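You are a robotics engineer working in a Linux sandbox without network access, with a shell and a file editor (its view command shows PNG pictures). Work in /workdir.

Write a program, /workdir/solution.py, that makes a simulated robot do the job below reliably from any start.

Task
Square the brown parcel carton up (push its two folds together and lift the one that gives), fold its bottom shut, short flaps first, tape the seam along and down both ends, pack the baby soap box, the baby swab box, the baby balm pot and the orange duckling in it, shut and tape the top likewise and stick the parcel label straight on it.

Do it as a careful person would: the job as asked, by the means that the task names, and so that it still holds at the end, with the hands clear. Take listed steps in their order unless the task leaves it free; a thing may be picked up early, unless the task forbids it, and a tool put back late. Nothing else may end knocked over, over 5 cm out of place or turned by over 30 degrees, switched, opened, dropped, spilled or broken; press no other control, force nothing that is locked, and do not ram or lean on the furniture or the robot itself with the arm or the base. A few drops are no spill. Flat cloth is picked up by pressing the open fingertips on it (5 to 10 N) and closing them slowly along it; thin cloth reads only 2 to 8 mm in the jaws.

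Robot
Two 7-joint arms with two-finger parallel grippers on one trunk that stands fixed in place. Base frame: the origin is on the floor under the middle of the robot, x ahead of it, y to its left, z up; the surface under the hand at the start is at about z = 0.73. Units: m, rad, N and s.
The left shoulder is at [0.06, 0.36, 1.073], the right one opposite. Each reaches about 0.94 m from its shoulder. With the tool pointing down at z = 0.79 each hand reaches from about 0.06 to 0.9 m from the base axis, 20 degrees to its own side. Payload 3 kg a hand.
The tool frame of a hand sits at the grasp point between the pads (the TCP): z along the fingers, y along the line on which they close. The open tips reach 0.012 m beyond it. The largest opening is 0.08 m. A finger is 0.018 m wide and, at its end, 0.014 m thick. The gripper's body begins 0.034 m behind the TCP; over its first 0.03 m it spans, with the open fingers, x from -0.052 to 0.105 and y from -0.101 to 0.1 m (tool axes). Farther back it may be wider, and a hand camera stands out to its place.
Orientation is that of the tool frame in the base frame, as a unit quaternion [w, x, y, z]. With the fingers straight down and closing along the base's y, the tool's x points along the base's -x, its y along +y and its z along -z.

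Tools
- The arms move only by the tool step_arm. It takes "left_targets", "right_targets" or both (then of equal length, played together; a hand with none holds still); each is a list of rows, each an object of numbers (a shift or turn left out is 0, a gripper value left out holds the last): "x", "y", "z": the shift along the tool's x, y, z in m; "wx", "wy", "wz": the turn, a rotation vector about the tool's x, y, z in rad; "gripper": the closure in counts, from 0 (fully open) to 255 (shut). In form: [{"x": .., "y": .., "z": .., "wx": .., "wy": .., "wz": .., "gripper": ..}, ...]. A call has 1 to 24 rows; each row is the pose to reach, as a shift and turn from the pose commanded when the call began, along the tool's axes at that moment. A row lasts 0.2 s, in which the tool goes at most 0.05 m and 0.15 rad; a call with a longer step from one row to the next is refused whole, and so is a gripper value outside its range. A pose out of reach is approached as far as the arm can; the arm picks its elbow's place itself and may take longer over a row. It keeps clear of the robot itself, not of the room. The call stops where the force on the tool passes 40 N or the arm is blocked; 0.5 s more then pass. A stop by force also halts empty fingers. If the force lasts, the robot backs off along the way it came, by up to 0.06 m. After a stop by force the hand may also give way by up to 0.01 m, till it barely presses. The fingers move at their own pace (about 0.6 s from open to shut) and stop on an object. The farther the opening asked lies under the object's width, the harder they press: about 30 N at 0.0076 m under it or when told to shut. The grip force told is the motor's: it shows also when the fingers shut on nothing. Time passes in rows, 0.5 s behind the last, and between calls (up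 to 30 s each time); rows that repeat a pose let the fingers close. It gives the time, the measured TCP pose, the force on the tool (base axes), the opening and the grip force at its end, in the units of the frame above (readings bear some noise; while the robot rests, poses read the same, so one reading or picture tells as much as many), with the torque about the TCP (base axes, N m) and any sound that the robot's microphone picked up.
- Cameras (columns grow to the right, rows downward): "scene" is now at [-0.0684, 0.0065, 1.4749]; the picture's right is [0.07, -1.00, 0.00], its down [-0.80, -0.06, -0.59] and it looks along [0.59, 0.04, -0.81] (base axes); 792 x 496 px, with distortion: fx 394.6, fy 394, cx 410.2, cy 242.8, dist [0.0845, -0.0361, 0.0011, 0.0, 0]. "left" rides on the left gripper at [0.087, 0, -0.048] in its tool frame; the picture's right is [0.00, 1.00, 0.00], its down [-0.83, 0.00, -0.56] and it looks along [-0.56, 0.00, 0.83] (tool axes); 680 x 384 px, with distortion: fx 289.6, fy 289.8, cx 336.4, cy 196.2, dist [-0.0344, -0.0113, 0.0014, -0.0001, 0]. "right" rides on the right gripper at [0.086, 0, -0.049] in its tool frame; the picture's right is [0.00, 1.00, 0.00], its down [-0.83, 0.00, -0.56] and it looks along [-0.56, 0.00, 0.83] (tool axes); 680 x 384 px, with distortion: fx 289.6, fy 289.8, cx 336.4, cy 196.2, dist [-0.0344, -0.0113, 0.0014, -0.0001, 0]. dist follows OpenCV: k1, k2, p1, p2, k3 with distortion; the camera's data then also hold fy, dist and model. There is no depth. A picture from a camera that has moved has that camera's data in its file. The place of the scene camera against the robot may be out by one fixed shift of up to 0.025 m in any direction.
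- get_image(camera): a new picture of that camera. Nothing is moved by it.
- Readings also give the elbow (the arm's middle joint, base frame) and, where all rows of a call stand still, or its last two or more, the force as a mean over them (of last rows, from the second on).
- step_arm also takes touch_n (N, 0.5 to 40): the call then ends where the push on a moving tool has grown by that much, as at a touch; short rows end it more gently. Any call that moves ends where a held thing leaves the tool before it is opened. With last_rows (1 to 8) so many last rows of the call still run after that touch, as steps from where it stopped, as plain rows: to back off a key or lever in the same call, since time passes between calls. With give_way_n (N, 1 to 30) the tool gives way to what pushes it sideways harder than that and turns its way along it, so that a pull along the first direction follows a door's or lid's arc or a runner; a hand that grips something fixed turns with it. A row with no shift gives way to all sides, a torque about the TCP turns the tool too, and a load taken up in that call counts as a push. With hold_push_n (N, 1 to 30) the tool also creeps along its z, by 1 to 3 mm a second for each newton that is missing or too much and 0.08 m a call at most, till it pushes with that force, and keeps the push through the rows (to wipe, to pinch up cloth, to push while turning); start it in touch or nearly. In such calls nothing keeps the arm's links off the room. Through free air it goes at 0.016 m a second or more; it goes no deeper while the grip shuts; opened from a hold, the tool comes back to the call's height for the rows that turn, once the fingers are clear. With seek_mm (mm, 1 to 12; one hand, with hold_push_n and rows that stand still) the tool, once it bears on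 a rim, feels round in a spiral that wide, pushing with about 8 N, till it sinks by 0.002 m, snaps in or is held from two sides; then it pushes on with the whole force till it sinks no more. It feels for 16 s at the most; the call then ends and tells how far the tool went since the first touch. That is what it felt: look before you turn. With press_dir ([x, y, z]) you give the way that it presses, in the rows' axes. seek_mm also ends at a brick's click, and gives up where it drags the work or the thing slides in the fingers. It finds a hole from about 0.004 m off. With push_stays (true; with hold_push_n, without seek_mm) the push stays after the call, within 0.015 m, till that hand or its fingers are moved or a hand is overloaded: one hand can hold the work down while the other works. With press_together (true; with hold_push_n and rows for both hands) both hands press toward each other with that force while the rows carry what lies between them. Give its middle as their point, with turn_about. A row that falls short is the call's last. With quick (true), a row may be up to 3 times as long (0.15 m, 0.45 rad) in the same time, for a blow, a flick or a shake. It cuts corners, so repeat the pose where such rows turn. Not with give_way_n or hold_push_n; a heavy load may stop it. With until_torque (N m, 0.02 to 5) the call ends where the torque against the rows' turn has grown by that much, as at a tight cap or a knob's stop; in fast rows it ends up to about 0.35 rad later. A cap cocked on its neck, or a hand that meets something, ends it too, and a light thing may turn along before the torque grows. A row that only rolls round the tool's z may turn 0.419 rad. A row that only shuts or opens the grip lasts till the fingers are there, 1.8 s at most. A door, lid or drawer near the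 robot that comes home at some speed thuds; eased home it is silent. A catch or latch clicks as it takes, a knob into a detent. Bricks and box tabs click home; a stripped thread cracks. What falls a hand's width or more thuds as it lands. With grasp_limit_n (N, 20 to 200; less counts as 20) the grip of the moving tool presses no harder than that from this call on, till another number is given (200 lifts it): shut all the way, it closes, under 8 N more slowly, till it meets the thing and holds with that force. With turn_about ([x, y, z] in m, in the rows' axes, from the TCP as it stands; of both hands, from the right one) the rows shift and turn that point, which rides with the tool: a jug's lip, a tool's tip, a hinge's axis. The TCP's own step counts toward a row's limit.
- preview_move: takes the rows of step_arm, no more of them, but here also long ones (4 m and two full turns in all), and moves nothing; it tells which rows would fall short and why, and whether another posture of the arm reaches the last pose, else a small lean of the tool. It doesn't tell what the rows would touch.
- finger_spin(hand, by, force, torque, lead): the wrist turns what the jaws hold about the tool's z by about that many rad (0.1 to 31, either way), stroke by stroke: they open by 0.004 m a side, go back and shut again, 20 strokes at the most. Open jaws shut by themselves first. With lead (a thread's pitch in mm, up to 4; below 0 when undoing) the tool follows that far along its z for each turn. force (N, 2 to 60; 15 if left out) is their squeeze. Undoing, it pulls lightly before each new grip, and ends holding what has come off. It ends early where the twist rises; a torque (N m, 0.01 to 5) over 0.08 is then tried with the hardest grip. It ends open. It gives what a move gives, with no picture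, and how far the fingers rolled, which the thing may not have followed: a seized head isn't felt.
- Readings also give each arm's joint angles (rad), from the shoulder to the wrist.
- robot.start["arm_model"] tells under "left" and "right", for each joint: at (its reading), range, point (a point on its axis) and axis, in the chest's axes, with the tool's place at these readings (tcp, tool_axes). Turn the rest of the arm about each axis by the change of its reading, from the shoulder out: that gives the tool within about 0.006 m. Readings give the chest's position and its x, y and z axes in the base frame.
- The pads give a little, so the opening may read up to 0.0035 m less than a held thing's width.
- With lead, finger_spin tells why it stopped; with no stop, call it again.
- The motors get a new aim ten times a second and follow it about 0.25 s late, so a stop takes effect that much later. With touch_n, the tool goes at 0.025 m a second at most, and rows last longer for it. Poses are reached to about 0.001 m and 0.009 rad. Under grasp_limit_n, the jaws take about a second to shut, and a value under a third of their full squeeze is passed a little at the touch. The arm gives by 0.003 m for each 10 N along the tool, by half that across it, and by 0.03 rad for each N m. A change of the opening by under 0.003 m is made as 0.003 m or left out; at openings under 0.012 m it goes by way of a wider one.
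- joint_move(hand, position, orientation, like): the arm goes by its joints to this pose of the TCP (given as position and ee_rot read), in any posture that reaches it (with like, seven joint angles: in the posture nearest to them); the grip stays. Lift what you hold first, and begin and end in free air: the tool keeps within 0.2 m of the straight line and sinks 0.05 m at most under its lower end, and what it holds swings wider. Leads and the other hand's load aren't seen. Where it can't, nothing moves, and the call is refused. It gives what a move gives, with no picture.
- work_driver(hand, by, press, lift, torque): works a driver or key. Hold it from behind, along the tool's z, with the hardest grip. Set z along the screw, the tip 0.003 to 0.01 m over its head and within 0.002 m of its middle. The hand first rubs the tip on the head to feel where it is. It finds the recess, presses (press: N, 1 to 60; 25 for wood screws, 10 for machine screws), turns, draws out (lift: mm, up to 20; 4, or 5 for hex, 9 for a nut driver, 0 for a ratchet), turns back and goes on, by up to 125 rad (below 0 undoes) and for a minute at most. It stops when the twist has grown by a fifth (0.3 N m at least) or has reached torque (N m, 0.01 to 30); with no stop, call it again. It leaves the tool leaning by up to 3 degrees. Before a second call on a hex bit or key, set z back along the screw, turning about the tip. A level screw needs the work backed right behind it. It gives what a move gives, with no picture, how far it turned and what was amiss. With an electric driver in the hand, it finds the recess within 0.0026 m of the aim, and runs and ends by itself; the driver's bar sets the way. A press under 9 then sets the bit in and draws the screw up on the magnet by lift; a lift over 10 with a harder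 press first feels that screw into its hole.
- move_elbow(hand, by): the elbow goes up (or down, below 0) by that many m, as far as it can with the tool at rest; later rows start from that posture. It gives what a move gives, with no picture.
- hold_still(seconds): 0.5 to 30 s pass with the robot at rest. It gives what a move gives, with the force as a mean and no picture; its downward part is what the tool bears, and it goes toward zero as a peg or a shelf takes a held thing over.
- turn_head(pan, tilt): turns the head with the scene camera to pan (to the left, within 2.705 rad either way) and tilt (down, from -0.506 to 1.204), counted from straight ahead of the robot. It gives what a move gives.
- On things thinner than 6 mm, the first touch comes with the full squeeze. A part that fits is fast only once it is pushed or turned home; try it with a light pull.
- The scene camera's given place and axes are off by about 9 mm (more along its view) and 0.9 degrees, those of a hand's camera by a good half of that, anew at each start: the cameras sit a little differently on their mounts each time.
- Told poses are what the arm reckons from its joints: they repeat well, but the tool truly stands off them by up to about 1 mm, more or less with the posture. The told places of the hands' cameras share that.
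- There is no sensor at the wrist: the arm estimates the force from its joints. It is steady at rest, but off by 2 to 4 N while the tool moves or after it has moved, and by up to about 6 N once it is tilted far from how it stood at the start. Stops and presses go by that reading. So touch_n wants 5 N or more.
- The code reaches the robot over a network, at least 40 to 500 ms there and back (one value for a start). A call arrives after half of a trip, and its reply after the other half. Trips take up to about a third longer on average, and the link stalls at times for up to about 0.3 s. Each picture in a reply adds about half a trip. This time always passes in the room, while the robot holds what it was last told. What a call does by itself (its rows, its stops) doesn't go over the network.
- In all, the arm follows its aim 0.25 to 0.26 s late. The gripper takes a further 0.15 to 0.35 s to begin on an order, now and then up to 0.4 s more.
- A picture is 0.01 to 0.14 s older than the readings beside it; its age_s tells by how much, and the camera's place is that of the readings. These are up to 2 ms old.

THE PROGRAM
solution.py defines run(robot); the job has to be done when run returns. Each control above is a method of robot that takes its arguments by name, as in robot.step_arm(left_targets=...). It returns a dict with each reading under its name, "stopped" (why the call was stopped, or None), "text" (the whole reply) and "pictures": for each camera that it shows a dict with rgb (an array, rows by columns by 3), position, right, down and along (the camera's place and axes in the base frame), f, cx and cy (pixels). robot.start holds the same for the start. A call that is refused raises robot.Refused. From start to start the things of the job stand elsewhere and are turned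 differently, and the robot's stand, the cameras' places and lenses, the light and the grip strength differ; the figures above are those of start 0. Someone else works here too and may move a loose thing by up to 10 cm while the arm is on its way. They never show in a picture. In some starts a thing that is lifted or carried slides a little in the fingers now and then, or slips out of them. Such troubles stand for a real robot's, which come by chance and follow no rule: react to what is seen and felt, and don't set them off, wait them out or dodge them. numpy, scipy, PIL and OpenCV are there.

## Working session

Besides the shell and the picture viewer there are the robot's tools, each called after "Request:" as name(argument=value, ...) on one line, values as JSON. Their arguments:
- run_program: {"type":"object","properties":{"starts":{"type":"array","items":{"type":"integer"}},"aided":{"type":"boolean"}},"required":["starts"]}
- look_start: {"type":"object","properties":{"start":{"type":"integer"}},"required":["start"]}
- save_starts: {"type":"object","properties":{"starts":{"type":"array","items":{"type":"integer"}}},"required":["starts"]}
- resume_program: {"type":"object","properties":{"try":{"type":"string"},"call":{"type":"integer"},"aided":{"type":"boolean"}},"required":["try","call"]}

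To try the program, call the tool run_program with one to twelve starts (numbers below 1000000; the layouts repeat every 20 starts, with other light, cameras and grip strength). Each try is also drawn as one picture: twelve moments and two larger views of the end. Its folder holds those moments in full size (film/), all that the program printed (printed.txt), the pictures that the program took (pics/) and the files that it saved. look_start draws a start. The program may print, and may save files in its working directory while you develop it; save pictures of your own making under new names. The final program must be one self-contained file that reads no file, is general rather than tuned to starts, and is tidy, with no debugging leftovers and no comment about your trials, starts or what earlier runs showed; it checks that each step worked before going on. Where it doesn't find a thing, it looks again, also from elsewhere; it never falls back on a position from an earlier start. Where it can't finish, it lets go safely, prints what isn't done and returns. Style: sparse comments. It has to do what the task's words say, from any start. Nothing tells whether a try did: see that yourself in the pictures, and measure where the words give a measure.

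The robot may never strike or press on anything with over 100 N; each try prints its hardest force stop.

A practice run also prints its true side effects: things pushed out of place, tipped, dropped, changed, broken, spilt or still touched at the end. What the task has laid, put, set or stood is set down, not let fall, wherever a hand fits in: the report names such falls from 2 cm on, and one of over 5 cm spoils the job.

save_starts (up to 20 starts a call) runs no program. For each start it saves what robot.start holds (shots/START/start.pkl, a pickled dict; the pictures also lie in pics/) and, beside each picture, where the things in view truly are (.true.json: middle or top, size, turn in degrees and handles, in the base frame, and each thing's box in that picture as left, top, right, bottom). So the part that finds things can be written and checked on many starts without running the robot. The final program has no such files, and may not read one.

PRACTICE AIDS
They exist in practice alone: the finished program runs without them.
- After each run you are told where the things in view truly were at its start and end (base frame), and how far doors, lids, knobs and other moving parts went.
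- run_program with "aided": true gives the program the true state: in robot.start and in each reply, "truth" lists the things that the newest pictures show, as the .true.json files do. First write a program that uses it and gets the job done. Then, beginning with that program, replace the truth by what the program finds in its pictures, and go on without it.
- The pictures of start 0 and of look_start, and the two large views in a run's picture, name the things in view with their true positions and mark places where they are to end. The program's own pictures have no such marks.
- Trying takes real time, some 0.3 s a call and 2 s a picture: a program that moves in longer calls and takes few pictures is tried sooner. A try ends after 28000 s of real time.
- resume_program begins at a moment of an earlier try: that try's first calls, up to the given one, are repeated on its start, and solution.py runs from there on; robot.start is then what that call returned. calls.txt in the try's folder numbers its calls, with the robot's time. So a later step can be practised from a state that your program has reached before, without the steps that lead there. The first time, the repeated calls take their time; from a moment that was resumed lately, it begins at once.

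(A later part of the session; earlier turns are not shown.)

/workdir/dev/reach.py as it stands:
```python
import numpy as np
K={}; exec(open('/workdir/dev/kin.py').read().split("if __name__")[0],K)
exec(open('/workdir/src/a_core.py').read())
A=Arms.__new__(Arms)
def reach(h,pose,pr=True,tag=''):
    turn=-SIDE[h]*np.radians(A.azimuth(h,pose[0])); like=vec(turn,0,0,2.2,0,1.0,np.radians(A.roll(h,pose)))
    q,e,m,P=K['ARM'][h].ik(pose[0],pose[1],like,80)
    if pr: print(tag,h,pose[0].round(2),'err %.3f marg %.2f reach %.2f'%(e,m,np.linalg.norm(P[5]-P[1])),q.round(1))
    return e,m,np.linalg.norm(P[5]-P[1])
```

```bash
cd /workdir; sed -n 1,330p src/c_job.py
```

```text
def together(*steps):
    return {h: [step[h] for step in steps] for h in steps[0]}


def gun_grasp(roller, R):
    """The gun's x runs from the handle to the roller. The hand all but rests on the handle, so that the gun cannot sag."""
    return roller + R @ vec(-0.181, 0.033, 0), R @ down(0, -18)


def clamp(point, axis, half, pitch, roll=0.0):
    """Open fingertips on two opposite walls."""
    poses = {}
    for h, s in SIDE.items():
        n = s * rot(Z, axis) @ X
        up = rot(s * n, roll) @ Z
        R = frame(-n * cos(pitch) - up * sin(pitch), n * sin(pitch) - up * cos(pitch))
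        poses[h] = point + n * (half + TIP * cos(pitch) + 0.009 * abs(sin(pitch))), R
    return poses


def hand_shape(pose, opening):
    fingers = [block((-0.009, 0.009), (-opening / 2 - thick, opening / 2 + thick), (z,))
               for thick, z in ((0.014, TIP), (0.02, -0.01), (0.026, -0.034))]
    body = block((-0.018, 0.018), np.linspace(-0.1, 0.1, 11), (-0.036, -0.06, -0.1, -0.15))
    rest = block((-0.052, 0.07, 0.1), (-0.016, 0.016), (-0.052, -0.085)), drum(0, 0, 0.044, (-0.12, -0.18, -0.25))
    return pose[0] + np.vstack([*fingers, body, *rest]) @ pose[1].T


def clearance(points, columns):
    """How far the points stay off upright blocks, each given by place, yaw, half length, half width and top."""
    gaps = [1.0]
    for place, yaw, length, width, top in columns:
        beyond = np.c_[abs((points - place) @ rot(Z, yaw))[:, :2] - (length, width), points[:, 2] - top]
        gaps.append((np.linalg.norm(np.maximum(beyond, 0), axis=1) + np.minimum(beyond.max(1), 0)).min())
    return min(gaps)


def open_carton(place, yaw):
    return [(place, yaw, 0.16, 0.075, TABLE + 0.165), (place, yaw, 0.105, 0.126, TABLE + 0.17)]


def make_gifts():
    """Packed in two stacks. turns: how the hand may stand to a gift; base: the height that it is set down on."""
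    duckling = (egg(vec(-0.0005, 0, 0.012), vec(0.026, 0.0196, 0.0145)), egg(vec(0.0125, 0, 0.034), 0.012),
                egg(vec(0.027, 0, 0.033), 0.004), egg(vec(-0.027, 0, 0.023), 0.005))
    return (Gift('baby soap box', [block((-0.04, 0.04), (-0.026, 0.026), (0, 0.032))], yellow, range(0, 180, 30),
                 width=0.052, turns=(0, -10, 10), depth=0.002, inset=0.004, tilt=28, side=-1, across=0.028, base=0.004),
            Gift('baby swab box', [block((-0.037, 0.037), (-0.024, 0.024), (0, 0.042))], teal, range(0, 180, 30),
                 width=0.074, turns=(90,), depth=0.002, inset=0.008, tilt=30, side=1, across=0.044, base=0.008),
            Gift('baby balm pot', [drum(0, 0, 0.0255, (0, 0.04))], pale, (),
                 width=0.051, turns=range(0, 180, 15), depth=0.004, inset=0, tilt=24, side=-1, across=0.026, base=0.036),
            Gift('orange duckling', duckling, orange, range(0, 360, 45),
                 width=0.04, turns=(0, -15, 15, -30, 30), depth=0.023, inset=0.002, tilt=28, side=1, across=0.04, base=0.05))


class Job:
    """Each stage looks, and either finds its part done (True) or makes the next move toward that."""

    def __init__(self, robot):
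        self.arms = Arms(robot)
        self.eyes = Eyes(self.arms)
        self.move, self.travel, self.find = self.arms.move, self.arms.travel, self.eyes.find
        self.flat, self.inverted, self.upright = Flat(), Box(0.1865), Box(0.1135)
        self.carton, self.gifts = self.flat, make_gifts()
        self.gun = Thing('tape gun', 'right', rigid(block((-0.293, -0.164), (0.0235, 0.0425), (0.0145, 0.0435)),
                                                    drum(-0.105, 0.06, 0.0357, (0.056, 0.0561))),
                         blue, (0.65, -0.55, 0), (0.03, 0.03, 10), 0.012, range(-180, 180, 10), [(0, 0.02, 0.3)])
        self.label = Thing('parcel label', 'left', rigid(block((-0.057, 0.057), (-0.038, 0.038), (0.075, 0.0751))),
                           white, (0.65, 0.2, 0), (0.02, 0.02, 30), 0.01, range(-80, 81, 20), [(-20, 0.08, 0.25)])
        self.armed = False

    def stages(self):
        closing = (('fold the %s shut', self.shut), ('tape the %s', self.seal))
        return [('look over the table', self.plan),
                ('lay the tape gun aside', lambda: self.lay_gun(self.gun_park)),
                ('square the carton up', self.square),
                *[(words % 'bottom', stage) for words, stage in closing],
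                ('turn the carton over', self.turn_over),
                ('open the top', self.open_up),
                *[('pack the ' + gift.name, lambda gift=gift: self.pack(gift)) for gift in self.gifts],
                *[(words % 'top', stage) for words, stage in closing],
                ('stick the label on', self.stick),
                ('put the tape gun back', lambda: self.lay_gun(self.gun_home))]

    def let_go(self):
        """Set down whatever is held and lift the hands away."""
        self.arms.wait()
        if self.armed and self.arms.opening('right') > 0.015:
            self.arms.rise(['right'], 0.98, speed=0.08)
            self.put_gun(self.gun_park)
        self.armed = False
        for hand in SIDE:
            if self.arms.now[hand + '_grip_force'] > 5 and self.arms.opening(hand) > 0.002:
                self.move({hand: at_height(self.arms.aim[hand], TABLE + TIP)}, speed=0.025, touch_n=6)
                self.arms.grip(hand, counts(self.arms.opening(hand) + 0.014))
        self.arms.rise(SIDE, CLEAR, speed=0.1)
        self.arms.rest()

    def plan(self):
        """Find the things, and choose where to work: in reach of both arms, clear of the table's edge and the gifts."""
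        views = self.eyes.survey()
        for thing in (self.flat, self.gun, self.label, *self.gifts):
            nearby = thing in self.gifts[1:]
            if nearby:
                thing.pose[:2] = self.gifts[0].pose[:2]
            pose, share = thing.match([v for v in views if v.camera == thing.hand], 0.2 if nearby else 0.3)
            if share > FOUND:
                thing.pose = pose
            else:
                self.find(thing)
        self.edge = 0.1 + border(views, vec(0.1, -0.15, TABLE), X, 0.35 * Y)
        end = -1.1 + border(views, vec(0.55, -1.1, TABLE), Y, 0.12 * X)
        middle, size, yaw = cv2.minAreaRect(np.float32([gift.pose[:2] for gift in self.gifts]))
        self.board = vec(*middle, 0), yaw, size[0] / 2 + 0.052, size[1] / 2 + 0.052, TABLE + BOARD

        def first_clear(places):
            return next((p for p in places if clearance(p[None], [self.board]) > 0.15), places[-1])

        self.spot = first_clear([vec(max(0.46, self.edge + 0.105), y, 0) for y in np.arange(-0.16, -0.32, -0.005)])
        self.tape_spot = first_clear([vec(0.06, -0.36, 0) + 0.447 * rot(Z, a) @ X for a in range(25, 5, -1)])
        self.flip_spot = vec(max(0.48, self.edge + 0.11), self.spot[1], 0)
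        while clearance(self.flip_spot + block((-0.1, 0, 0.1), (0.1,), (0,)), [self.board]) < 0.1 and self.flip_spot[1] > -0.32:
            self.flip_spot[1] -= 0.01
        self.gun_home = self.gun.pose.copy()
        self.gun_park = vec(max(0.65, self.edge + 0.32), max(min(self.spot[1] - 0.5, self.gun_home[1]), end + 0.06), 0)
        return True

    # The tape gun

    def lay_gun(self, pose):
        gun = self.find(self.gun)
        if np.linalg.norm(gun.pose[:2] - pose[:2]) < 0.015 and abs(wrap(gun.yaw - pose[2])) < 6:
            self.arms.rest()
            return True
        self.take_gun()
        self.put_gun(pose)

    def take_gun(self):
        gun = self.find(self.gun)
        grasp = gun_grasp(gun.place + (TABLE + 0.029) * Z, rot(Z, gun.yaw))
        self.travel({'right': shifted(grasp, 0.06 * Z)}, grip=70)
        self.eyes.confirm(gun, 'right', 'scene')
        self.move({'right': grasp}, speed=0.06)
        if abs(self.arms.grip('right', SHUT) - 0.022) > 0.004:
            raise Setback('the gun is not in the hand')
        self.armed = True
        self.move({'right': shifted(grasp, 0.1 * Z)}, speed=0.08)

    def put_gun(self, pose):
        grasp = gun_grasp(vec(pose[0], pose[1], TABLE + 0.029), rot(Z, pose[2]))
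        self.move({'right': shifted(grasp, 0.08 * Z)}, speed=0.12, spin=25)
        self.move({'right': shifted(grasp, 0.002 * Z)}, speed=0.05)
        self.arms.grip('right', 70)
        self.gun.pose, self.armed = pose.copy(), False
        self.move({'right': shifted(grasp, 0.15 * Z)})

    # Squaring up

    def square(self):
        self.carton = self.find(self.carton)
        if self.carton is self.inverted:
            return True
        fold = vec(max(0.28, self.edge - 0.01), self.spot[1], 0)
        if self.flat.pose[3] > 12:
            self.square_up(self.flat)
        elif abs(self.flat.yaw) > 4 or np.linalg.norm(self.flat.place - fold) > 0.015:
            self.fetch(self.flat, fold)
        else:
            self.break_open(self.flat)

    def fetch(self, flat, fold):
        """Slide the flat carton in front of the hands, fingertips on both rows of flaps."""

        def touch(point, yaw, lift=0.0):
            return {h: by_tips(point + rot(Z, yaw) @ vec(0, 0.105 * s, TABLE + 0.0045 + lift), down(yaw - 90 * s, -4))
                    for h, s in SIDE.items()}

        for along in (0.2, 0.15, 0.1, 0.05):
            start, end = flat.place + along * rot(Z, flat.yaw) @ X, fold + along * X
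            if posture('left', touch(start, flat.yaw)['left'])[1] < 0.69:
                break
        self.travel(touch(start, flat.yaw, 0.03), height=1.0, grip=60)
        self.eyes.confirm(flat, *CAMERAS)
        self.move(touch(start, flat.yaw), speed=0.03)
        aside = vec(start[0], end[1], 0) * 0.3 + end * 0.7
        self.move(together(touch(aside, flat.yaw * 0.6), touch(end, 0)), speed=0.05, spin=15)
        flat.pose[:3] = fold
        self.move(touch(end, 0, 0.1))

    def break_open(self, flat):
        """Push the two folds together and lift the far one."""
        u = rot(Z, flat.yaw) @ X

        def pinch(angle, gap, lift=0.0):
            lean, overlap = np.interp(angle, (15, 50), (5, 12)), np.interp(angle, (10, 40), (0, 0.012))
            near = flat.place - (0.009 + gap) * u + (TABLE + 0.0008 + 0.009 * sin(lean) + lift) * Z
            far = flat.place + (0.219 + 0.15 * cos(angle) + gap) * u
            far += (TABLE + 0.0008 + 0.15 * (sin(angle) - sin(2)) - overlap + lift) * Z
            return {'left': by_tips(near, down(flat.yaw, -lean)), 'right': by_tips(far, down(flat.yaw))}

        aside = dict(pinch(20, 0.025, 0.1), left=shifted(pinch(20, 0.025, 0.1)['left'], 0.2 * Y))
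        self.travel(aside, grip=SHUT)
        self.move(pinch(2, 0.015, 0.03))
        self.eyes.confirm(flat, *CAMERAS)
        self.move(together(pinch(2, 0.015), pinch(2, 0.002)), speed=0.05)
        self.move(together(pinch(2, -0.011), pinch(7, -0.012), pinch(12, -0.011)), speed=0.015)
        self.move(together(pinch(20, -0.008), pinch(30, -0.004), *[pinch(a, -0.003) for a in (40, 50, 60)]), speed=0.04)
        self.move(together(pinch(50, 0), pinch(40, 0), pinch(30, 0), pinch(20, 0.005), pinch(20, 0.02),
                           pinch(20, 0.025, 0.1)), speed=0.06)
        self.move(aside)
        flat.pose[3] = 20

    def square_up(self, flat):
        """Lift the carton by a bottom flap and bend it well past square against the left hand."""
        u, n = rot(Z, flat.yaw).T[:2]
        R = rot(u, 45) @ down(flat.yaw + 180)
        edge = flat.place + (0.15 * cos(flat.pose[3]) + 0.05) * u - 0.1305 * n
        under = edge + 0.021 * n + (TABLE + 0.018) * Z - 0.04 * R[:, 1] - TIP * R[:, 2]
        self.travel({'right': (under - 0.06 * n + 0.03 * Z, R)}, grip=OPEN)
        self.eyes.confirm(flat, 'right', 'scene')
        self.move({'right': [(under - 0.05 * n, R), (under, R)]}, speed=0.08)
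        self.move({'right': (under - 0.014 * n + 0.02 * Z, R)}, speed=0.025, grip=128)
        self.move({'right': (under - 0.028 * n + 0.05 * Z, R)}, speed=0.025, grip=SHUT)
        self.check_pinch('right')
        self.move({'right': (under - 0.028 * n + 0.25 * Z, R)}, speed=0.1)
        crease = self.spot + vec(0.02, 0.105, TABLE + 0.328)

        def held(angle):
            return crease + 0.05 * rot(Z, -angle) @ X, down(180 - angle)

        post = crease + vec(-0.12, 0.0175, -0.068), down(-90, -45)
        self.travel({'left': shifted(post, 0.1 * Y)}, grip=SHUT)
        self.move({'right': held(15)}, speed=0.1, spin=20)
        self.check_pinch('right')
        self.move({'left': post}, speed=0.06)
        self.move({'right': [held(a) for a in range(20, 141, 10)]}, spin=25)
        self.arms.wait(8)
        self.move({'right': [held(a) for a in range(130, 79, -10)]}, spin=25)
        self.move({'left': shifted(post, vec(0, 0.15, 0.05))})
        self.check_pinch('right')
        stand = self.spot + vec(0.076, 0.055, TABLE + 0.243), down(90)
        self.move({'right': [at_height(stand, crease[2]), shifted(stand, 0.02 * Z)]}, speed=0.1)
        self.move({'right': shifted(stand, 0.001 * Z)}, speed=0.02)
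        self.arms.grip('right', 100)
        self.move({'right': at_height(stand, CLEAR)})
        self.carton, self.inverted.pose = self.inverted, vec(*self.spot[:2], 90, 90, 0, 0, 0, 0)

    def check_pinch(self, hand):
        if not 0.002 < self.arms.opening(hand) < 0.007:
            raise Setback('the flap is not in the fingers')

    # Flaps

    def shut(self):
        box = self.find(self.carton)
        if min(box.shorts) < 45:
            self.fold_shorts(box)
        elif min(box.longs) < 30:
            self.fold_longs(box)
        else:
            return True

    def fold_shorts(self, box):
        """Crease both short flaps inward at once, so that the pushes cancel."""

        def push(angle, up=0.0, out=0.0):
            poses = {}
            for h, s in SIDE.items():
                e = s * box.toward(Y)[0]
                R = frame(-Z * cos(22) - e * sin(22), box.toward(-X)[1])
                touch = box.rim + e * (0.1065 - 0.048 * sin(angle) + 0.002 * cos(angle) + out)
                touch += Z * (-0.004 + 0.048 * cos(angle) + 0.002 * sin(angle) + up)
                poses[h] = by_tips(touch + 0.052 * R[:, 1] * np.sign(R[:, 1] @ e), R)
            return poses

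        out = 0.012 + 0.07 * sin(max(0, -min(box.shorts)))
        self.travel(push(0, 0.03, out + 0.01), grip=OPEN)
        self.eyes.confirm(box, *CAMERAS)
        self.move(push(0, 0, out), speed=0.1)
        self.move(together(*[push(a) for a in (0, 15, 30, 45, 60, 75, 90, 100, 106)]), speed=0.04)
        self.arms.wait(2)
        self.move(together(push(90), push(60), push(40, 0.01), push(0, 0.09, 0.08)), speed=0.1)
        box.shorts[:] = 63

    def fold_longs(self, box):
        """The right hand keeps the short flaps down while the left rolls one long flap in and pushes the other."""
        u, n = box.toward(-Y)[0], box.toward(X)[1]
        near, far = box.bend(-n), box.bend(n)

        def hold(z, across=-0.006, tilt=12):
            return by_tips(box.rim + across * n + z * Z, down(bearing(n), tilt))

        def roll(angle, back=0.0):
            radial = n * sin(angle) + Z * cos(angle)
            return (box.rim - 0.0765 * n - (0.096 + back) * u + 0.058 * radial,
                    frame(u * cos(8) - radial * sin(8), radial))

        def push(angle, out=0.0, back=0.0):
            tips = box.rim + n * (0.076 - 0.06 * sin(angle) + (0.016 + out) * cos(angle)) - (0.085 + back) * u
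            tips += Z * (0.06 * cos(angle) + (0.006 + out) * sin(angle))
            return by_tips(tips, frame(u * cos(20) - Z * sin(20), Z))

        self.arms.rise(['left'], CLEAR)
        self.arms.fly('left', at_height(roll(near, 0.1), CLEAR), (-0.3, 0.5, 0.9, 2.3, 1.6, 0.9, 0.4))
        self.travel({'right': hold(0.09)}, grip=OPEN)
        self.eyes.confirm(box, *CAMERAS)
        self.move({'right': hold(-0.006)}, speed=0.05)
        self.move({'left': [roll(near, 0.1), roll(near, 0.03)]}, grip=150)
        self.move({'left': roll(near)}, speed=0.05)
        self.arms.grip('left', SHUT)
        self.check_pinch('left')
        self.move({'left': [roll(a) for a in np.linspace(near, 50, 10)[1:]]}, spin=17)
        self.move({'right': [hold(0.04, 0.008), hold(0.09, 0.015)]}, speed=0.1)
        self.move({'left': [roll(a) for a in (55, 60, 65, 70)]}, spin=17)
        self.move({'right': [hold(0.06, -0.036, 0), hold(0.018, -0.036, 0)]}, speed=0.07)
        self.arms.grip('left', 225)
        self.move({'left': roll(70, 0.04)}, speed=0.05)
        self.move({'right': hold(-0.005, -0.033, 0)}, speed=0.025)
        self.move({'left': [roll(70, 0.06), push(far, 0.015, 0.06), push(far, 0.012)]}, grip=SHUT)
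        self.move({'left': [push(a) for a in np.linspace(far, 90, 12)]}, speed=0.04)
        self.move({'right': hold(0.1, -0.05, 0), 'left': push(40, 0.015)}, speed=0.08)
        self.move({'left': [push(40, 0.015, 0.08), shifted(push(40, 0.015, 0.12), 0.12 * Z)]})
        box.pose[4:] = 87, 87, 48, 48

    def open_up(self):
        """Bend the flaps outward, so that a hand fits in, and set the carton across the robot."""
        box = self.find(self.upright)
        spot = self.pack_spot()
```

```bash
cd /workdir; sed -n 331,640p src/c_job.py; cat src/d_run.py; cat src/shadow.py
```

```text
        if max(box.longs) > -25 and abs(wrap(box.yaw, 0, 180)) < 45:
            self.spread(box, ends=False)
        elif abs(wrap(box.yaw + 90, 0, 180)) > 6 or np.linalg.norm(box.place - spot) > 0.02:
            self.lead(box, spot)
        elif max(box.shorts) > -25:
            self.spread(box, ends=True)
        else:
            return True

    def spread(self, box, ends):
        half, hinge = (0.1065, box.rim - 0.004 * Z) if ends else (0.0765, box.rim)

        def push(angle, up=0.0, inward=0.0):
            poses = {}
            for h, s in SIDE.items():
                n = s * box.toward(Y)[0 if ends else 1]
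                R = frame(-n * sin(30) - Z * cos(30), n)
                off = 0.002 + inward
                touch = hinge + n * (half + 0.058 * sin(angle) - off * cos(angle))
                poses[h] = by_tips(touch + Z * (0.058 * cos(angle) + off * sin(angle) + up) - 0.009 * R[:, 0], R)
            return poses

        self.travel(push(0, 0.05, 0.016), grip=SHUT)
        self.eyes.confirm(box, *CAMERAS)
        self.move(together(push(0, 0, 0.016), push(10, 0, 0.006), *[push(a) for a in (25, 40, 55, 70, 82)]), speed=0.05)
        self.arms.wait(2)
        self.move(together(push(55), push(35, 0, 0.005), push(20, 0.08)), speed=0.1)
        (box.shorts if ends else box.longs)[:] = -42

    # Turning the carton

    def lead(self, box, spot):
        """Lead the open carton by a short flap till it lies across the robot."""
        yaw0 = wrap(box.yaw, -45, 180)
        bend = box.bend(rot(Z, yaw0) @ X)

        def pinch(f, back=0.0):
            Q = rot(Z, yaw0 + (-90 - yaw0) * f)
            flap = Q @ rot(Y, -bend)
            hinge = box.rim + (spot - box.place) * f + Q @ vec(0.1065, 0, -0.004)
            return hinge + (0.056 + back) * flap @ Z, flap @ down(90)

        self.travel({'right': pinch(0, 0.04)}, grip=110)
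        self.eyes.confirm(box, 'right', 'scene')
        self.move({'right': pinch(0)}, speed=0.08)
        self.arms.grip('right', SHUT)
        self.check_pinch('right')
        self.move({'right': [pinch(f, 0.001) for f in np.linspace(0, 1, 10)]}, speed=0.05, spin=20)
        self.arms.grip('right', 110)
        self.move({'right': pinch(1, 0.08)})
        box.pose[:3] = *spot[:2], box.yaw - 90 - yaw0

    def bring(self, box, yaw, spot, squeeze):
        """True if the shut carton stands there; else one move toward that."""
        way = spot - box.place
        u, n = box.toward(way)
        if abs(wrap(box.yaw - yaw, 0, 180)) > 4 or way @ n > 0.012:
            self.turn(box, yaw, spot, squeeze)
        elif way @ u > 0.01:
            self.nudge(box, u, way @ u)
        else:
            return True

    def turn(self, box, yaw, spot, squeeze):
        """Slide and turn the carton between the hands, held by its long walls."""
        axis0, axis1 = wrap(box.yaw + 90, 130, 180), wrap(yaw + 90, 130, 180)

        def hands(f, gap, lift=0.0):
            return clamp(box.rim + (spot - box.place) * f + (lift - 0.022) * Z, axis0 + (axis1 - axis0) * f, 0.0785 + gap, 72)

        self.travel(hands(0, 0.025, 0.04), height=box.rim[2] + 0.08, grip=OPEN)
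        self.eyes.confirm(box, *CAMERAS)
        self.move(hands(0, 0.012), speed=0.1)
        self.move(hands(0, -squeeze), speed=0.025)
        self.move(together(*[hands(f, -squeeze) for f in np.linspace(0.1, 1, 10)]), speed=0.05, spin=18)
        self.move(together(hands(1, 0.02), hands(1, 0.03, 0.08)), speed=0.1)
        box.pose[:3] = *spot[:2], box.yaw + axis1 - axis0

    def nudge(self, box, u, way):
        """Push the carton along its length."""
        hand = 'left' if u[0] > 0 else 'right'

        def push(x, lift=0.0):
            return clamp(box.rim + x * u + (lift - 0.022) * Z, bearing(-SIDE[hand] * u), 0.109, 80)[hand]

        self.arms.rest('right' if hand == 'left' else 'left')
        self.travel({hand: push(-0.02, 0.04)}, grip=OPEN)
        self.eyes.confirm(box, hand, 'scene')
        self.move({hand: [push(-0.012), push(way)]}, speed=0.04)
        self.move({hand: [push(way - 0.015), push(way - 0.02, 0.08)]}, speed=0.1)
        box.pose[:2] += way * u[:2]

    def turn_over(self):
        box = self.find(self.carton)
        if box is self.upright:
            return True
        if self.bring(box, 0, self.flip_spot, 0.004):
            self.flip(box)

    def flip(self, box):
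        """Clamp the long walls and roll the carton over onto its taped bottom."""
        start, axis = box.place + (TABLE + 0.102) * Z, wrap(box.yaw + 90, 90, 180)
        air, end = self.flip_spot + (TABLE + 0.19) * Z, self.flip_spot + (TABLE + 0.0875) * Z
        squeeze = 0.0785 - 0.0065
        above = clamp(box.place + 1.06 * Z, axis, 0.14, 12)
        self.arms.rise(SIDE, 1.06)
        self.arms.fly('left', above['left'], (0.3, 0.2, 0.2, 2.4, 2.1, 1.3, -2.9))
        self.arms.fly('right', above['right'], (-0.3, 0.1, 0, 2.5, 1.2, 1.6, -2.9))
        self.move(clamp(start + 0.08 * Z, axis, 0.11, 12), grip=OPEN)
        self.eyes.confirm(box, *CAMERAS)
        self.move(clamp(start, axis, 0.092, 12))
        self.move(clamp(start, axis, squeeze, 12), speed=0.015)
        self.move(together(clamp(start + 0.03 * Z, axis, squeeze, 12), clamp(air, 90, squeeze, 12)), speed=0.07)
        self.move(together(*[clamp(air, 90, squeeze, 12 - 24 * a / 180, a) for a in range(15, 181, 15)]), spin=28)
        self.move(clamp(end + 0.015 * Z, 90, squeeze, -12, 180), speed=0.08)
        self.move(clamp(end, 90, squeeze, -12, 180), speed=0.015)
        self.move(together(clamp(end + 0.002 * Z, 90, 0.1, -12, 180), clamp(end + 0.12 * Z, 90, 0.13, -12, 180),
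                           clamp(end + 0.28 * Z, 90, 0.2, -12, 180)), speed=0.12)
        self.carton, self.upright.pose = self.upright, vec(*self.flip_spot[:2], 0, 90, 0, 0, 0, 0)
        self.arms.rest()

    # Tape

    def seal(self):
        box = self.find(self.carton)
        seam = box.rim + block(np.linspace(-0.1, 0.1, 21), (-0.008, 0.008), (0.002,)) @ rot(Z, box.yaw).T
        if min(box.longs) > 75 and box.shows(tape_brown, seam) > 0.7:
            return True
        if self.bring(box, self.arms.azimuth('right', self.tape_spot) + 5, self.tape_spot, 0.002):
            self.take_gun()
            self.tape(box)
            self.put_gun(self.gun_park)

    def tape(self, box):
        """Up the far end, along the seam and down the near end, the left hand holding the flaps."""
        u = box.toward(X)[0]
        n, top = np.cross(Z, u), box.rim + 0.002 * Z

        def hold(z):
            return by_tips(top - 0.085 * u + z * Z, rot(u, -4) @ down(bearing(u)))

        def side_hold(z):
            return by_tips(top + 0.062 * n + (z + 0.005) * Z, frame(-n * sin(30) - Z * cos(30), n))

        def gun(x, z, lean, aside=0.0):
            handle = Z * cos(lean) - u * sin(lean)
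            return gun_grasp(top + x * u + z * Z - aside * n, np.column_stack([-handle, np.cross(n, handle), -n]))

        self.travel({'left': hold(0.07)}, grip=50)
        self.eyes.confirm(box, 'left', 'scene')
        self.move({'left': hold(-0.008)}, speed=0.04)
        self.move({'right': [gun(0.05, 0.02, 0, 0.25), gun(0.15, 0.02, -5, 0.1), gun(0.14, -0.02, -10)]}, speed=0.15, spin=28)
        self.move({'right': gun(0.13, -0.048, -18)}, speed=0.08)
        free = self.arms.force('right')
        self.move({'right': gun(0.108, -0.048, -18)}, speed=0.025)
        self.move({'right': [gun(*w) for w in ((0.108, -0.006, -18), (0.110, 0.004, -15), (0.109, 0.011, -10),
                                               (0.104, 0.013, 5), (0.096, 0.013, 14), (0.08, 0.013, 14))]},
                  speed=0.025, spin=25)
        self.move({'left': hold(0.02)}, speed=0.04)
        self.move({'left': [shifted(hold(0.07), 0.1 * n), side_hold(0.06), side_hold(0.008)]}, grip=OPEN)
        self.move({'left': side_hold(-0.008)}, speed=0.025)
        for x in (0.05, 0, -0.05, -0.1):
            top += np.clip(0.00035 * (self.arms.force('right')[2] - free[2] - 8), -0.003, 0.003) * Z
            self.move({'right': gun(x, 0.012, 15)}, speed=0.03)
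        self.move({'right': [gun(*w) for w in ((-0.108, 0.011, 18), (-0.114, 0.010, 20), (-0.120, 0.008, 25),
                                               (-0.131, 0.001, 35), (-0.132, -0.018, 55))]}, speed=0.02, spin=17)
        self.move({'right': [gun(*w) for w in ((-0.122, -0.018, 55), (-0.119, -0.028, 55), (-0.118, -0.054, 55))]}, speed=0.02)
        self.move({'right': [gun(*w) for w in ((-0.13, -0.054, 55), (-0.145, -0.05, 45), (-0.155, -0.04, 30),
                                               (-0.16, 0, 15), (-0.17, 0.04, 10))]}, speed=0.02, spin=17)
        self.move({'left': side_hold(0.02)}, speed=0.03)
        self.move({'left': shifted(side_hold(0.15), 0.15 * n)})
        self.move({'right': gun(-0.05, 0.06, 10, 0.25)}, speed=0.15)
        box.pose[4:] = 90

    # Packing

    def grasps(self, gift):
        """The ways in which the left hand can take the gift: room (up to 0.015 m) and ease, pose, the hand's shape."""
        label = self.label
        columns = [(label.place + 0.026 * rot(Z, label.yaw) @ X, label.yaw, 0.06, 0.06, TABLE + 0.075), label.column()]
        columns += [other.column() for other in self.gifts[self.gifts.index(gift) + 1:]]
        for turn, half in itertools.product(gift.turns, (0, 180)):
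            yaw = gift.yaw + turn + half
            pose = (gift.place + gift.inset * rot(Z, yaw) @ X + (TABLE + gift.pose[3] + gift.height - gift.depth) * Z,
                    down(yaw, gift.tilt))
            _, reach, bend = posture('left', pose)
            strain = np.maximum(0, ((abs(self.arms.roll('left', pose) + 45) - 140) / 20, (reach - 0.69) / 0.02, -bend / 0.3)).sum()
            shape = hand_shape(pose, min(0.08, gift.width + 0.014))
            yield min(clearance(shape, columns), 0.015), 0.01 * strain + 1e-4 * abs(turn - gift.turns[0]) * (len(gift.yaws) > 0), pose, shape

    @staticmethod
    def best_grasp(grasps, columns):
        return max(((min(room, clearance(shape, columns)) - cost, pose) for room, cost, pose, shape in grasps), key=lambda g: g[0])

    def pack_spot(self):
        """Where the open carton leaves the most room to take the gifts."""
        grasps = [list(self.grasps(gift)) for gift in self.gifts]
        spots = [p for p in block(np.arange(max(0.41, self.edge + 0.09), 0.53, 0.01), np.arange(-0.16, -0.3, -0.01), (0,))
                 if np.hypot(p[0] - 0.06, p[1] - 0.36) < 0.725 and np.hypot(p[0] - 0.06, p[1] + 0.36) > 0.39]
        return max(spots, key=lambda p: sum(self.best_grasp(g, open_carton(p, 90))[0] for g in grasps)
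                   + 0.3 * min(0, clearance(p + block((-0.08, 0, 0.08), (0.11,), (0,)), [self.board]) - 0.01)
                   - 0.01 * np.linalg.norm(p - self.spot))

    def inside(self, gift):
        box = self.upright
        view = self.eyes.look('left', box.place + (TABLE + 0.04) * Z, -45, 0.0, 0.32)
        room = view.silhouette(placed(box.pose, [block((-0.1, 0.1), (-0.07, 0.07), (0.03, 0.1))]))[0]
        size = view.silhouette(gift.model(vec(*box.pose[:3], gift.base)))[0].sum()
        return np.sum(view.evidence(gift.colour)[room > 0] > 0) > 0.25 * size

    def pack(self, gift):
        if gift.lifted and self.inside(gift):
            return True
        box = self.find(self.upright)
        self.find(gift)
        for _ in range(3):
            grasp = self.best_grasp(self.grasps(gift), open_carton(box.place, box.yaw))[1]
            self.travel({'left': shifted(grasp, 0.045 * Z)}, height=1.0, grip=counts(gift.width + 0.014))
            before = gift.place
            pose, share = gift.match([self.eyes.snap('left')], 0.04)
            if share < FOUND:
                raise Setback('the %s is no longer there' % gift.name)
            gift.pose = pose
            if np.linalg.norm(gift.place - before) < 0.004:
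                break
        if self.move({'left': grasp}, speed=0.025, touch_n=7):
            raise Setback('the fingers met something at the ' + gift.name)
        width = self.arms.grip('left', SHUT, limit=20)
        if abs(width - gift.width) > 0.006:
            raise Setback('the %s is not in the hand' % gift.name)
        gift.lifted = True
        n = box.toward(X)[1] * gift.side
        target = box.place + gift.across * n
        place = target - gift.inset * n + (TABLE + gift.base + gift.height - gift.depth) * Z, down(bearing(-n), gift.tilt)
        inner = shifted(place, -0.008 * n)
        self.arms.carry('left', at_height(inner, 0.97), 1.0, speed=0.15)
        self.eyes.confirm(box, 'left', 'scene')
        self.move({'left': [shifted(inner, 0.03 * Z), shifted(place, 0.015 * Z), shifted(place, 0.002 * Z)]}, speed=0.04)
        self.arms.grip('left', counts(width + 0.012))
        gift.pose = vec(*target[:2], gift.yaw + bearing(-n) - yaw_and_lean(grasp[1])[0], gift.base)
        self.move({'left': [shifted(place, 0.02 * Z), at_height(inner, 0.97)]}, speed=0.08)

    # The label

    def stick(self):
        box = self.find(self.upright)
        u, n = box.toward(X)[0], box.toward(Y)[1]
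        middle = box.rim + 0.002 * Z + 0.03 * n
        if box.shows(white, middle + block(np.linspace(-0.06, 0.06, 13), np.linspace(-0.04, 0.04, 9), (0,)) @ (u, n, Z)) > 0.35:
            return True
        if self.bring(box, 0, vec(self.flip_spot[0], max(self.spot[1], self.gun_home[1] + 0.25), 0), 0.004):
            self.lay_label(middle, u)

    def lay_label(self, middle, u):
        """Peel the label off the feeder, lay its far end on, press that down, let go and dab the rest on."""
        label = self.find(self.label)
        ahead = rot(Z, label.yaw) @ X

        def pinch(point, way, pitch):
            return point, frame(way * cos(pitch) - Z * sin(pitch), np.cross(Z, way))

        def lay(x, z, pitch=55):
            return pinch(middle + x * u + z * Z, u, pitch)

        def press(x, z, across=0.0):
            return by_tips(middle + x * u + across * np.cross(Z, u) + (z + 0.0015) * Z, down(bearing(u) + 180, -12))

        grasp = pinch(label.place - 0.049 * ahead + (TABLE + 0.079) * Z, ahead, 45)
        self.arms.rise(['left'], 1.0)
        self.arms.fly('left', at_height(shifted(grasp, -0.045 * ahead), 1.0), (1.3, 0.1, -0.9, 2.3, -1.6, 0.6, 0.5))
        self.move({'left': shifted(grasp, -0.045 * ahead)}, grip=150)
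        self.eyes.confirm(label, 'left', 'scene')
        self.move({'left': grasp}, speed=0.05)
        for rise, value in ((0.002, 205), (0.01, 230), (0.017, SHUT)):
            self.move({'left': shifted(grasp, rise * (Z + 0.4 * ahead))}, speed=0.01, grip=value)
        self.arms.grip('left', SHUT)
        self.move({'left': shifted(grasp, 0.085 * (Z - ahead))}, speed=0.03)
        self.arms.carry('left', lay(-0.005, 0.11, 45), 1.0)
        self.eyes.confirm(self.upright, 'left', 'scene')
        self.move({'left': [lay(-0.005, 0.08, 45), lay(-0.012, 0.07, 45), lay(-0.025, 0.05, 48), lay(-0.035, 0.035, 52),
                            lay(-0.042, 0.022)]}, speed=0.025)
        self.travel({'right': press(0.1, 0.06, -0.22)}, height=0.98, grip=counts(0.03))
        self.move({'right': press(0.075, 0.04)}, speed=0.1)
        self.move({'right': [press(0.045, 0.01), press(0.045, -0.003)]}, speed=0.04)
        self.arms.grip('left', 200)
        self.move({'left': [lay(-0.055, 0.024), lay(-0.09, 0.04), lay(-0.11, 0.07)]}, speed=0.02)
        self.move({'left': shifted(lay(-0.11, 0.07), 0.25 * Y)})
        self.arms.rest('left')
        self.move({'right': [press(x, z) for x in np.linspace(0.045, -0.075, 8) for z in (0.006, -0.003, 0.006)]}, speed=0.03)
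        self.arms.rest('right')


def carry_out(job, what, stage):
    setbacks = 0
    for _ in range(12):
        try:
            if stage():
                return True
        except Setback as setback:
            print('While trying to %s: %s' % (what, setback))
            setbacks += 1
            job.let_go()
            if setbacks == PATIENCE:
                break
    return False


def run(robot):
    job = Job(robot)
    stages = job.stages()
    for k, (what, stage) in enumerate(stages):
        if not carry_out(job, what, stage):
            print('Not done:', '; '.join(what for what, _ in stages[k:]))
            return
    print('The parcel is packed, taped and labelled.')


# ---------------- development shim ----------------
import json, pickle, base64, traceback, sys, inspect
np.set_printoptions(precision=3, suppress=True, linewidth=200)
_run = run


def _truth(r):
    return {t['name'].replace('brown parcel carton', 'c'): {k: v for k, v in t.items() if k in ('centre', 'yaw', 'tilt', 'now', 'top')} for t in r.get('truth', []) or []}


def _box_pose(T):
    c = T['c']; ang = next((T[k]['now'] if k != 'c back wall' else 180 - T[k]['now'] for k in ('c left wall', 'c right wall', 'c back wall') if k in T), 89)
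    up = c['centre'][2] < 0.82; Q = rot(Z, c['yaw']); u, n = Q[:, 0], Q[:, 1]
    ctr = vec(*c['centre']) + 0.0765 * (cos(ang) * u + sin(ang) * n * (-1 if up else 1)); e = 'top' if up else 'bottom'
    g = lambda s: T.get('c %s %s flap' % (s, e), {}).get('now', np.nan)
    return vec(ctr[0], ctr[1], c['yaw'], 180 - ang if up else ang, g('left'), g('right'), *((g('back'), g('front')) if up else (g('front'), g('back'))))


def _true_pose(thing, T):
    try:
        if isinstance(thing, Box):
            t = _box_pose(T)
            return t if abs(wrap(t[2] - thing.yaw)) < 90 else vec(*t[:2], t[2] + 180, *t[[3, 5, 4, 7, 6]])
        if isinstance(thing, Flat):
            c = T['c']; return vec(*(vec(*c['centre']) - 0.105 * rot(Z, c['yaw']) @ X)[:2], c['yaw'], T['c left wall']['now'] if 'c left wall' in T else 180 - T['c back wall']['now'])
        if thing.name == 'tape gun':
            t = T['blue tape gun']; return vec(*(vec(*t['centre']) + rot(Z, t['yaw']) @ vec(0.141, -0.05, 0))[:2], t['yaw'])
        t = T[thing.name]
        if thing.name == 'parcel label': return vec(*t['centre'][:2], t['yaw'] + 90)
        return vec(*t['centre'][:2], t['yaw'] if 'pot' not in thing.name else thing.yaw, t['centre'][2] - thing.height / 2 - TABLE)
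    except KeyError:
        return None


def _err(thing, T):
    t = _true_pose(thing, T); s = '%s %.3f %.3f %s' % (thing.name.split()[-2 if 'box' in thing.name else -1], *thing.pose[:2], ' '.join('%.0f' % a for a in thing.pose[2:3 if isinstance(thing, Gift) else None]))
    if t is None: return s
    e = thing.pose - t; e[:2] *= 1e3; e[2] = wrap(e[2], 0, 180)
    if isinstance(thing, Gift): e[3] *= 1e3
    tilt = T.get(thing.name, T.get('c', {}) if thing.name == 'carton' else {}).get('tilt', 0)
    return s + ' err ' + ' '.join('%.0f' % a for a in e) + (' tilt %d' % tilt if tilt not in (0, 90) else '')


def run(robot):
    S = dict(n=BASE, T={}, tag='', fresh={})
    if 'left_position' not in robot.start: robot.start = robot.hold_still(seconds=0.5); S['n'] += 1
    log = open('log.jsonl', 'a'); full = open('full.txt', 'a')

    def say(*a, loud=False):
        print(*a, file=full, flush=True)
        if loud: print(*a)

    def where():
        fs = [f for f in traceback.extract_stack() if f.name in dir(Job) or f.name in dir(Eyes)]
        return '>'.join('%s:%d' % (f.name, f.lineno) for f in fs[-3:])

    for m in ('step_arm', 'joint_move', 'hold_still', 'get_image', 'turn_head', 'move_elbow'):
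        def w(f, m):
            def g(**k):
                S['n'] += 1
                r = f(**k); T = _truth(r); S['T'].update(T); S['fresh'].update(T)
                d = dict(n=S['n'], m=m, at=where(), T=T, t=r.get('time_s'), stopped=r.get('stopped'),
                         text=[l for l in r.get('text', '').split('\n') if l.startswith('heard') or 'leant' in l or 'reach' in l])
                if m == 'get_image':
                    p = r['pictures'][k['camera']]; d.update(cam=k['camera'], pos=[float(x) for x in p['position']], tag=S['tag'])
                    r0 = job.arms.now
                else: r0 = r
                d['tool'] = {h: [r0[h + '_position'], r0[h + '_ee_rot'], r0[h + '_joint angles'], r0[h + '_opening'], r0[h + '_wrist_force']] for h in SIDE}
                print(json.dumps(d), file=log, flush=True)
                if any('thud' in l or 'leant' in l for l in d['text']): say('  !', S['n'], d['at'], d['text'], loud=True)
                return r
            return g
        setattr(robot, m, w(getattr(robot, m), m))

    things = lambda: dict(flat=job.flat, inverted=job.inverted, upright=job.upright, gun=job.gun, label=job.label, **{g.name: g for g in job.gifts})

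    def state():
        return dict(poses={k: t.pose.copy() for k, t in things().items()}, carton=next(k for k, t in things().items() if t is job.carton), errors=job.eyes.errors,
                    attrs={k: v for k, v in job.__dict__.items() if isinstance(v, (np.ndarray, float, bool, int, set, list, dict)) or k == 'board'})

    find, confirm = Eyes.find, Eyes.confirm

    def find2(self, *forms):
        n = S['n']; S['fresh'] = {}; S['tag'] = [next(k for k, t in things().items() if t is forms[0]), forms[0].pose.tolist()]
        t = find(self, *forms)
        if S['n'] > n: say('  %d find %s share %.2f' % (S['n'], _err(t, S['fresh']), fit(t.model, t.pose, t.spread * 0.01, t.views, t.colour, 0.003)[1]))
        return t

    def confirm2(self, thing, *cameras):
        S['fresh'] = {}; S['tag'] = [next(k for k, t in things().items() if t is thing), thing.pose.tolist()]
        try: return confirm(self, thing, *cameras)
        finally: say('  %d confirm %s' % (S['n'], _err(thing, S['fresh'])))

    Eyes.find, Eyes.confirm = find2, confirm2
    job = Job(robot)
    if STATE:
        st = pickle.loads(base64.b64decode(STATE))
        for k, t in things().items(): t.pose = st['poses'][k]
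        job.carton = things()[st['carton']]; job.eyes.errors = st['errors']; job.__dict__.update(st['attrs'])
    let_go = job.let_go; setbacks = [0]

    def let_go2():
        say('    at', S['n'], ' '.join('%s:%d' % (f.name, f.lineno) for f in traceback.extract_tb(sys.exc_info()[2])[1:]), loud=True)
        setbacks[0] += 1
        if setbacks[0] > MAXSET: job.eyes.snap('scene'); job.eyes.snap('left'); job.eyes.snap('right'); raise KeyboardInterrupt
        let_go()
    job.let_go = let_go2
    stages = job.stages()
    try:
        for k, (what, stage) in list(enumerate(stages))[FIRST:LAST + 1]:
            def step():
                pickle.dump(state(), open('state_%d_%d.pkl' % (k, S['n']), 'wb'))
                say('== %d %s call %d t=%.0f' % (k, what, S['n'], job.arms.now['time_s']))
                return stage()
            if not carry_out(job, what, step):
                print('Not done:', what, 'call', S['n']); return
            if k == 0:
                for t in things().values():
                    if not isinstance(t, Box): say('  survey', _err(t, S['T']))
                say('  plan', {k: np.round(getattr(job, k), 3).tolist() for k in 'edge spot tape_spot flip_spot gun_home gun_park'.split()})
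        print('done', LAST, 'call', S['n'], 't=%.0f' % job.arms.now['time_s'])
    except KeyboardInterrupt:
        pass
```

```bash
cd /workdir; cat dev/dry.py; cat dev/x5.py; cat dev/lay20.py | head -30
```

```text
"""dry run of the job on the layouts: reach, joint margins, gaps between the arms.  dry.py LAYOUTS [function names]"""
import sys,traceback,numpy as np
sys.path.insert(0,'/workdir/dev')
K={}; exec(open('/workdir/dev/kin.py').read().split("if __name__")[0],K)
for f in ('a_core','b_see','c_job'): exec(compile(open('/workdir/src/%s.py'%f).read(),f,'exec'))
exec(open('/workdir/dev/lay20.py').read()); from coll import gaps
EDGE=[.236,.236,.386,.236,.336,.236,.336,.286,.286,.236,.386,.236,.286,.236,.336,.336,.286,.336,.236,.286]
END={0:-.77,1:-.97,2:-.97,10:-.97,12:-.87,17:-.77,19:-.87,5:-.87}
REL={'baby soap box':(-0.043,-0.056,84),'baby swab box':(0.046,0.051,94),'baby balm pot':(0.045,-0.056,0),'orange duckling':(-0.043,0.052,-70)}
ONLY=sys.argv[2:]
class Mock:
    class Refused(Exception): pass
    def __init__(s):
        s.q={h:K['ARM'][h].at.copy() for h in SIDE}; s.P={h:K['ARM'][h].fk(s.q[h])[:2] for h in SIDE}; s.op=dict(left=.08,right=.08); s.start=s.reply(); s.W={}
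    def reply(s):
        r=dict(text='',stopped=None,time_s=0)
        for h in SIDE:
            x,y,z,w=Rotation.from_matrix(s.P[h][1]).as_quat()
            r.update({h+'_position':list(s.P[h][0]),h+'_ee_rot':[w,x,y,z],h+'_joint angles':list(s.q[h]),h+'_opening':s.op[h],h+'_wrist_force':[0,0,0],h+'_grip_force':0})
        return r
    def where(s):
        fs=[f for f in traceback.extract_stack() if f.name in dir(Job)]; return fs[-1].name,fs[-1].lineno,[f.name for f in fs]
    def bad(s,key,v,*info):
        k=(s.stage,s.at[0])+key
        if v>s.W.get(k,(0,))[0]: s.W[k]=(v,s.at[1])+info
    def go(s,h,p,R,q,it):
        q,e,m,P=K['ARM'][h].ik(p,R,q,it); s.q[h]=q; s.P[h]=(p,R); d=np.linalg.norm(P[5]-P[1]); pp=p.round(2).tolist()
        if e>0.002: s.bad((h[0],'err'),round(e,3),pp,q.round(1).tolist())
        elif m<0.1: s.bad((h[0],'lim'),round(0.1-m,2)+.001,pp,q.round(1).tolist())
        if d>0.712: s.bad((h[0],'far'),round(d,3),pp)
    def gap(s):
        G=gaps(K['ARM'],s.q['left'],s.q['right'])[0]
        if G[0]<0.035: s.bad(('gap',),round(0.035-G[0],3),G)
    def step_arm(s,left_targets=None,right_targets=None,**k):
        P0=dict(s.P); s.at=s.where(); n=len(left_targets or right_targets); fast=ONLY and not set(ONLY)&set(s.at[2])
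        for i in sorted({*range(1,n,2),n-1}):
            for h,rows in (('left',left_targets),('right',right_targets)):
                if not rows: continue
                p,R=P0[h]; r=rows[i]; g=lambda *k:vec(*[r.get(c,0) for c in k]); pose=p+R@g('x','y','z'),R@Rotation.from_rotvec(g('wx','wy','wz')).as_matrix()
                if fast: s.P[h]=pose
                else: s.go(h,*pose,s.q[h],10)
            if not fast: s.gap()
        return s.reply()
    def joint_move(s,hand,position,orientation,like):
        s.at=s.where(); w,x,y,z=orientation; pose=vec(*position),Rotation.from_quat([x,y,z,w]).as_matrix()
        if ONLY and not set(ONLY)&set(s.at[2]): s.P[hand]=pose; s.q[hand]=K['ARM'][hand].ik(*pose,vec(*like),12)[0]
        else: s.go(hand,*pose,vec(*like),50); s.gap()
        return s.reply()
    def hold_still(s,seconds): return s.reply()
def test(n):
    global border
    T=layout(n); R=Mock(); J=Job(R); E=J.eyes
    k=next(k for k in REL if k in T); by=T[k]['yaw']-REL[k][2]; bc=vec(*T[k]['centre'])-rot(Z,by)@vec(*REL[k][:2],0)
    for g in J.gifts: a,b,c=REL[g.name]; g.true=vec(*(bc+rot(Z,by)@vec(a,b,0))[:2],by+c,BOARD)
    l=T['parcel label']; J.label.true=vec(*l['centre'][:2],l['yaw']+90)
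    c=T.get('brown parcel carton') or dict(centre=[EDGE[n]+.17,bc[1]-.33,0],yaw=10); J.flat.true=vec(*(vec(*c['centre'])-0.105*rot(Z,c['yaw'])@X)[:2],c['yaw'],2)
    g=T.get('blue tape gun') or dict(centre=[EDGE[n]+.22,c['centre'][1]-.32,0],yaw=0); J.gun.true=vec(*(vec(*g['centre'])+rot(Z,g['yaw'])@vec(.141,-.05,0))[:2],g['yaw'])
    for t in (J.flat,J.gun,J.label,*J.gifts): t.match=lambda v,r,t=t:(t.true.copy(),1)
    E.survey=lambda:[]; E.snap=lambda c:None; E.confirm=lambda *a:None; J.check_pinch=lambda h:None
    border=lambda v,start,way,along:(EDGE[n]-0.1 if way[0] else END.get(n,-.87)+1.1)
    def find(*f):
        for v in f[0].vantages: E.look(f[0].hand,f[0].middle(),*v)
        return f[0]
    J.find=E.find=find; W=[0.022]; J.arms.grip=lambda h,v,limit=200:W[0] if h=='left' else 0.022
    done=[0]
    for name in ('tape','lay_label'):
        def w(f):
            def g(*a): f(*a); done[0]=1
            return g
        setattr(J,name,w(getattr(J,name)))
    J.inverted.shows=J.upright.shows=lambda *a:done[0]
    if hasattr(J,'inside'): J.inside=lambda g:J.upright.holds(g.place)
    for k,(what,stage) in enumerate(J.stages()):
        R.stage=k; done[0]=0; W[0]=next((g.width for g in J.gifts if g.name in what),0)
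        for _ in range(8):
            if stage(): break
        else: print('stuck',what)
        if 'open the' in what: ps=J.upright.place
    print('LAYOUT',n,'edge',J.edge,*['%s %s'%(k,np.round(getattr(J,k)[:2],3)) for k in ('spot','tape_spot','flip_spot')],'pack',ps[:2].round(3))
    for k,v in R.W.items(): print('    ',*k,*v)
    sys.stdout.flush()
if __name__=='__main__':
    for n in eval(sys.argv[1]): test(n)
exec(open('/workdir/dev/reach.py').read()); exec(open('/workdir/dev/lay20.py').read())
arm=K['ARM']['left']
def pinch(p,way,pitch,lean): return p,frame(way*cos(pitch)-Z*sin(pitch),np.cross(Z,way))@rot(Y,-lean)
print(pinch(X,X,45,25)[1].round(2))
for lean,pitch,like in ((25,45,(-0.6,0.2,0.9,2.4,1.5,0.5,-2.8)),(30,52,(-0.6,0.2,0.9,2.4,1.5,0.5,-2.8)),(-25,45,(1.2,0.2,-0.9,2.3,-1.5,0.6,0.3)),(0,60,(0.3,0.2,0,2.3,0,0,-1.5)),(0,68,(0.3,0.2,0,2.3,0,0,-1.5))):
    o=[]
    for s in range(20):
        l=layout(s)['parcel label']; a=rot(Z,l['yaw']+90)@X; g=vec(*l['centre'])-0.049*a
        W=[g-0.045*a+0.195*Z,g-0.045*a,g,g+0.085*(Z-a),g-0.085*a+0.195*Z]; P=[pinch(w,a,pitch,lean) for w in W]+[pinch(vec(.475,-.13,z),X,p,lean) for z,p in ((1,pitch),(.87,max(pitch,55)))]+[pinch(vec(.37,-.13,.92),X,max(pitch,55),lean)]
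        q,e,m,_=arm.ik(*P[0],vec(*like),12); worst=(m-20*e,0,q)
        for k,(A_,B_) in enumerate(zip(P,P[1:])):
            rv=Rotation.from_matrix(A_[1].T@B_[1]).as_rotvec()
            for f in np.linspace(0,1,7)[1:]:
                q,e,m,_=arm.ik(A_[0]+(B_[0]-A_[0])*f,A_[1]@Rotation.from_rotvec(rv*f).as_matrix(),q,10)
                if m-20*e<worst[0]: worst=(m-20*e,k+1,q)
        if worst[0]<0.12: o.append('%d:%.2f@%d%s'%(s,worst[0],worst[1],str(worst[2].round(1).tolist()).replace(' ','')))
    print(lean,pitch,*o)
import json,glob,re
def layout(s):
    T={}
    for f in glob.glob(f'/workdir/shots/{s}/pics/*.true.json'):
        j=json.load(open(f))
        for t in (j if isinstance(j,list) else j.get('things',j)): T[t['name']]=t
    return T
```

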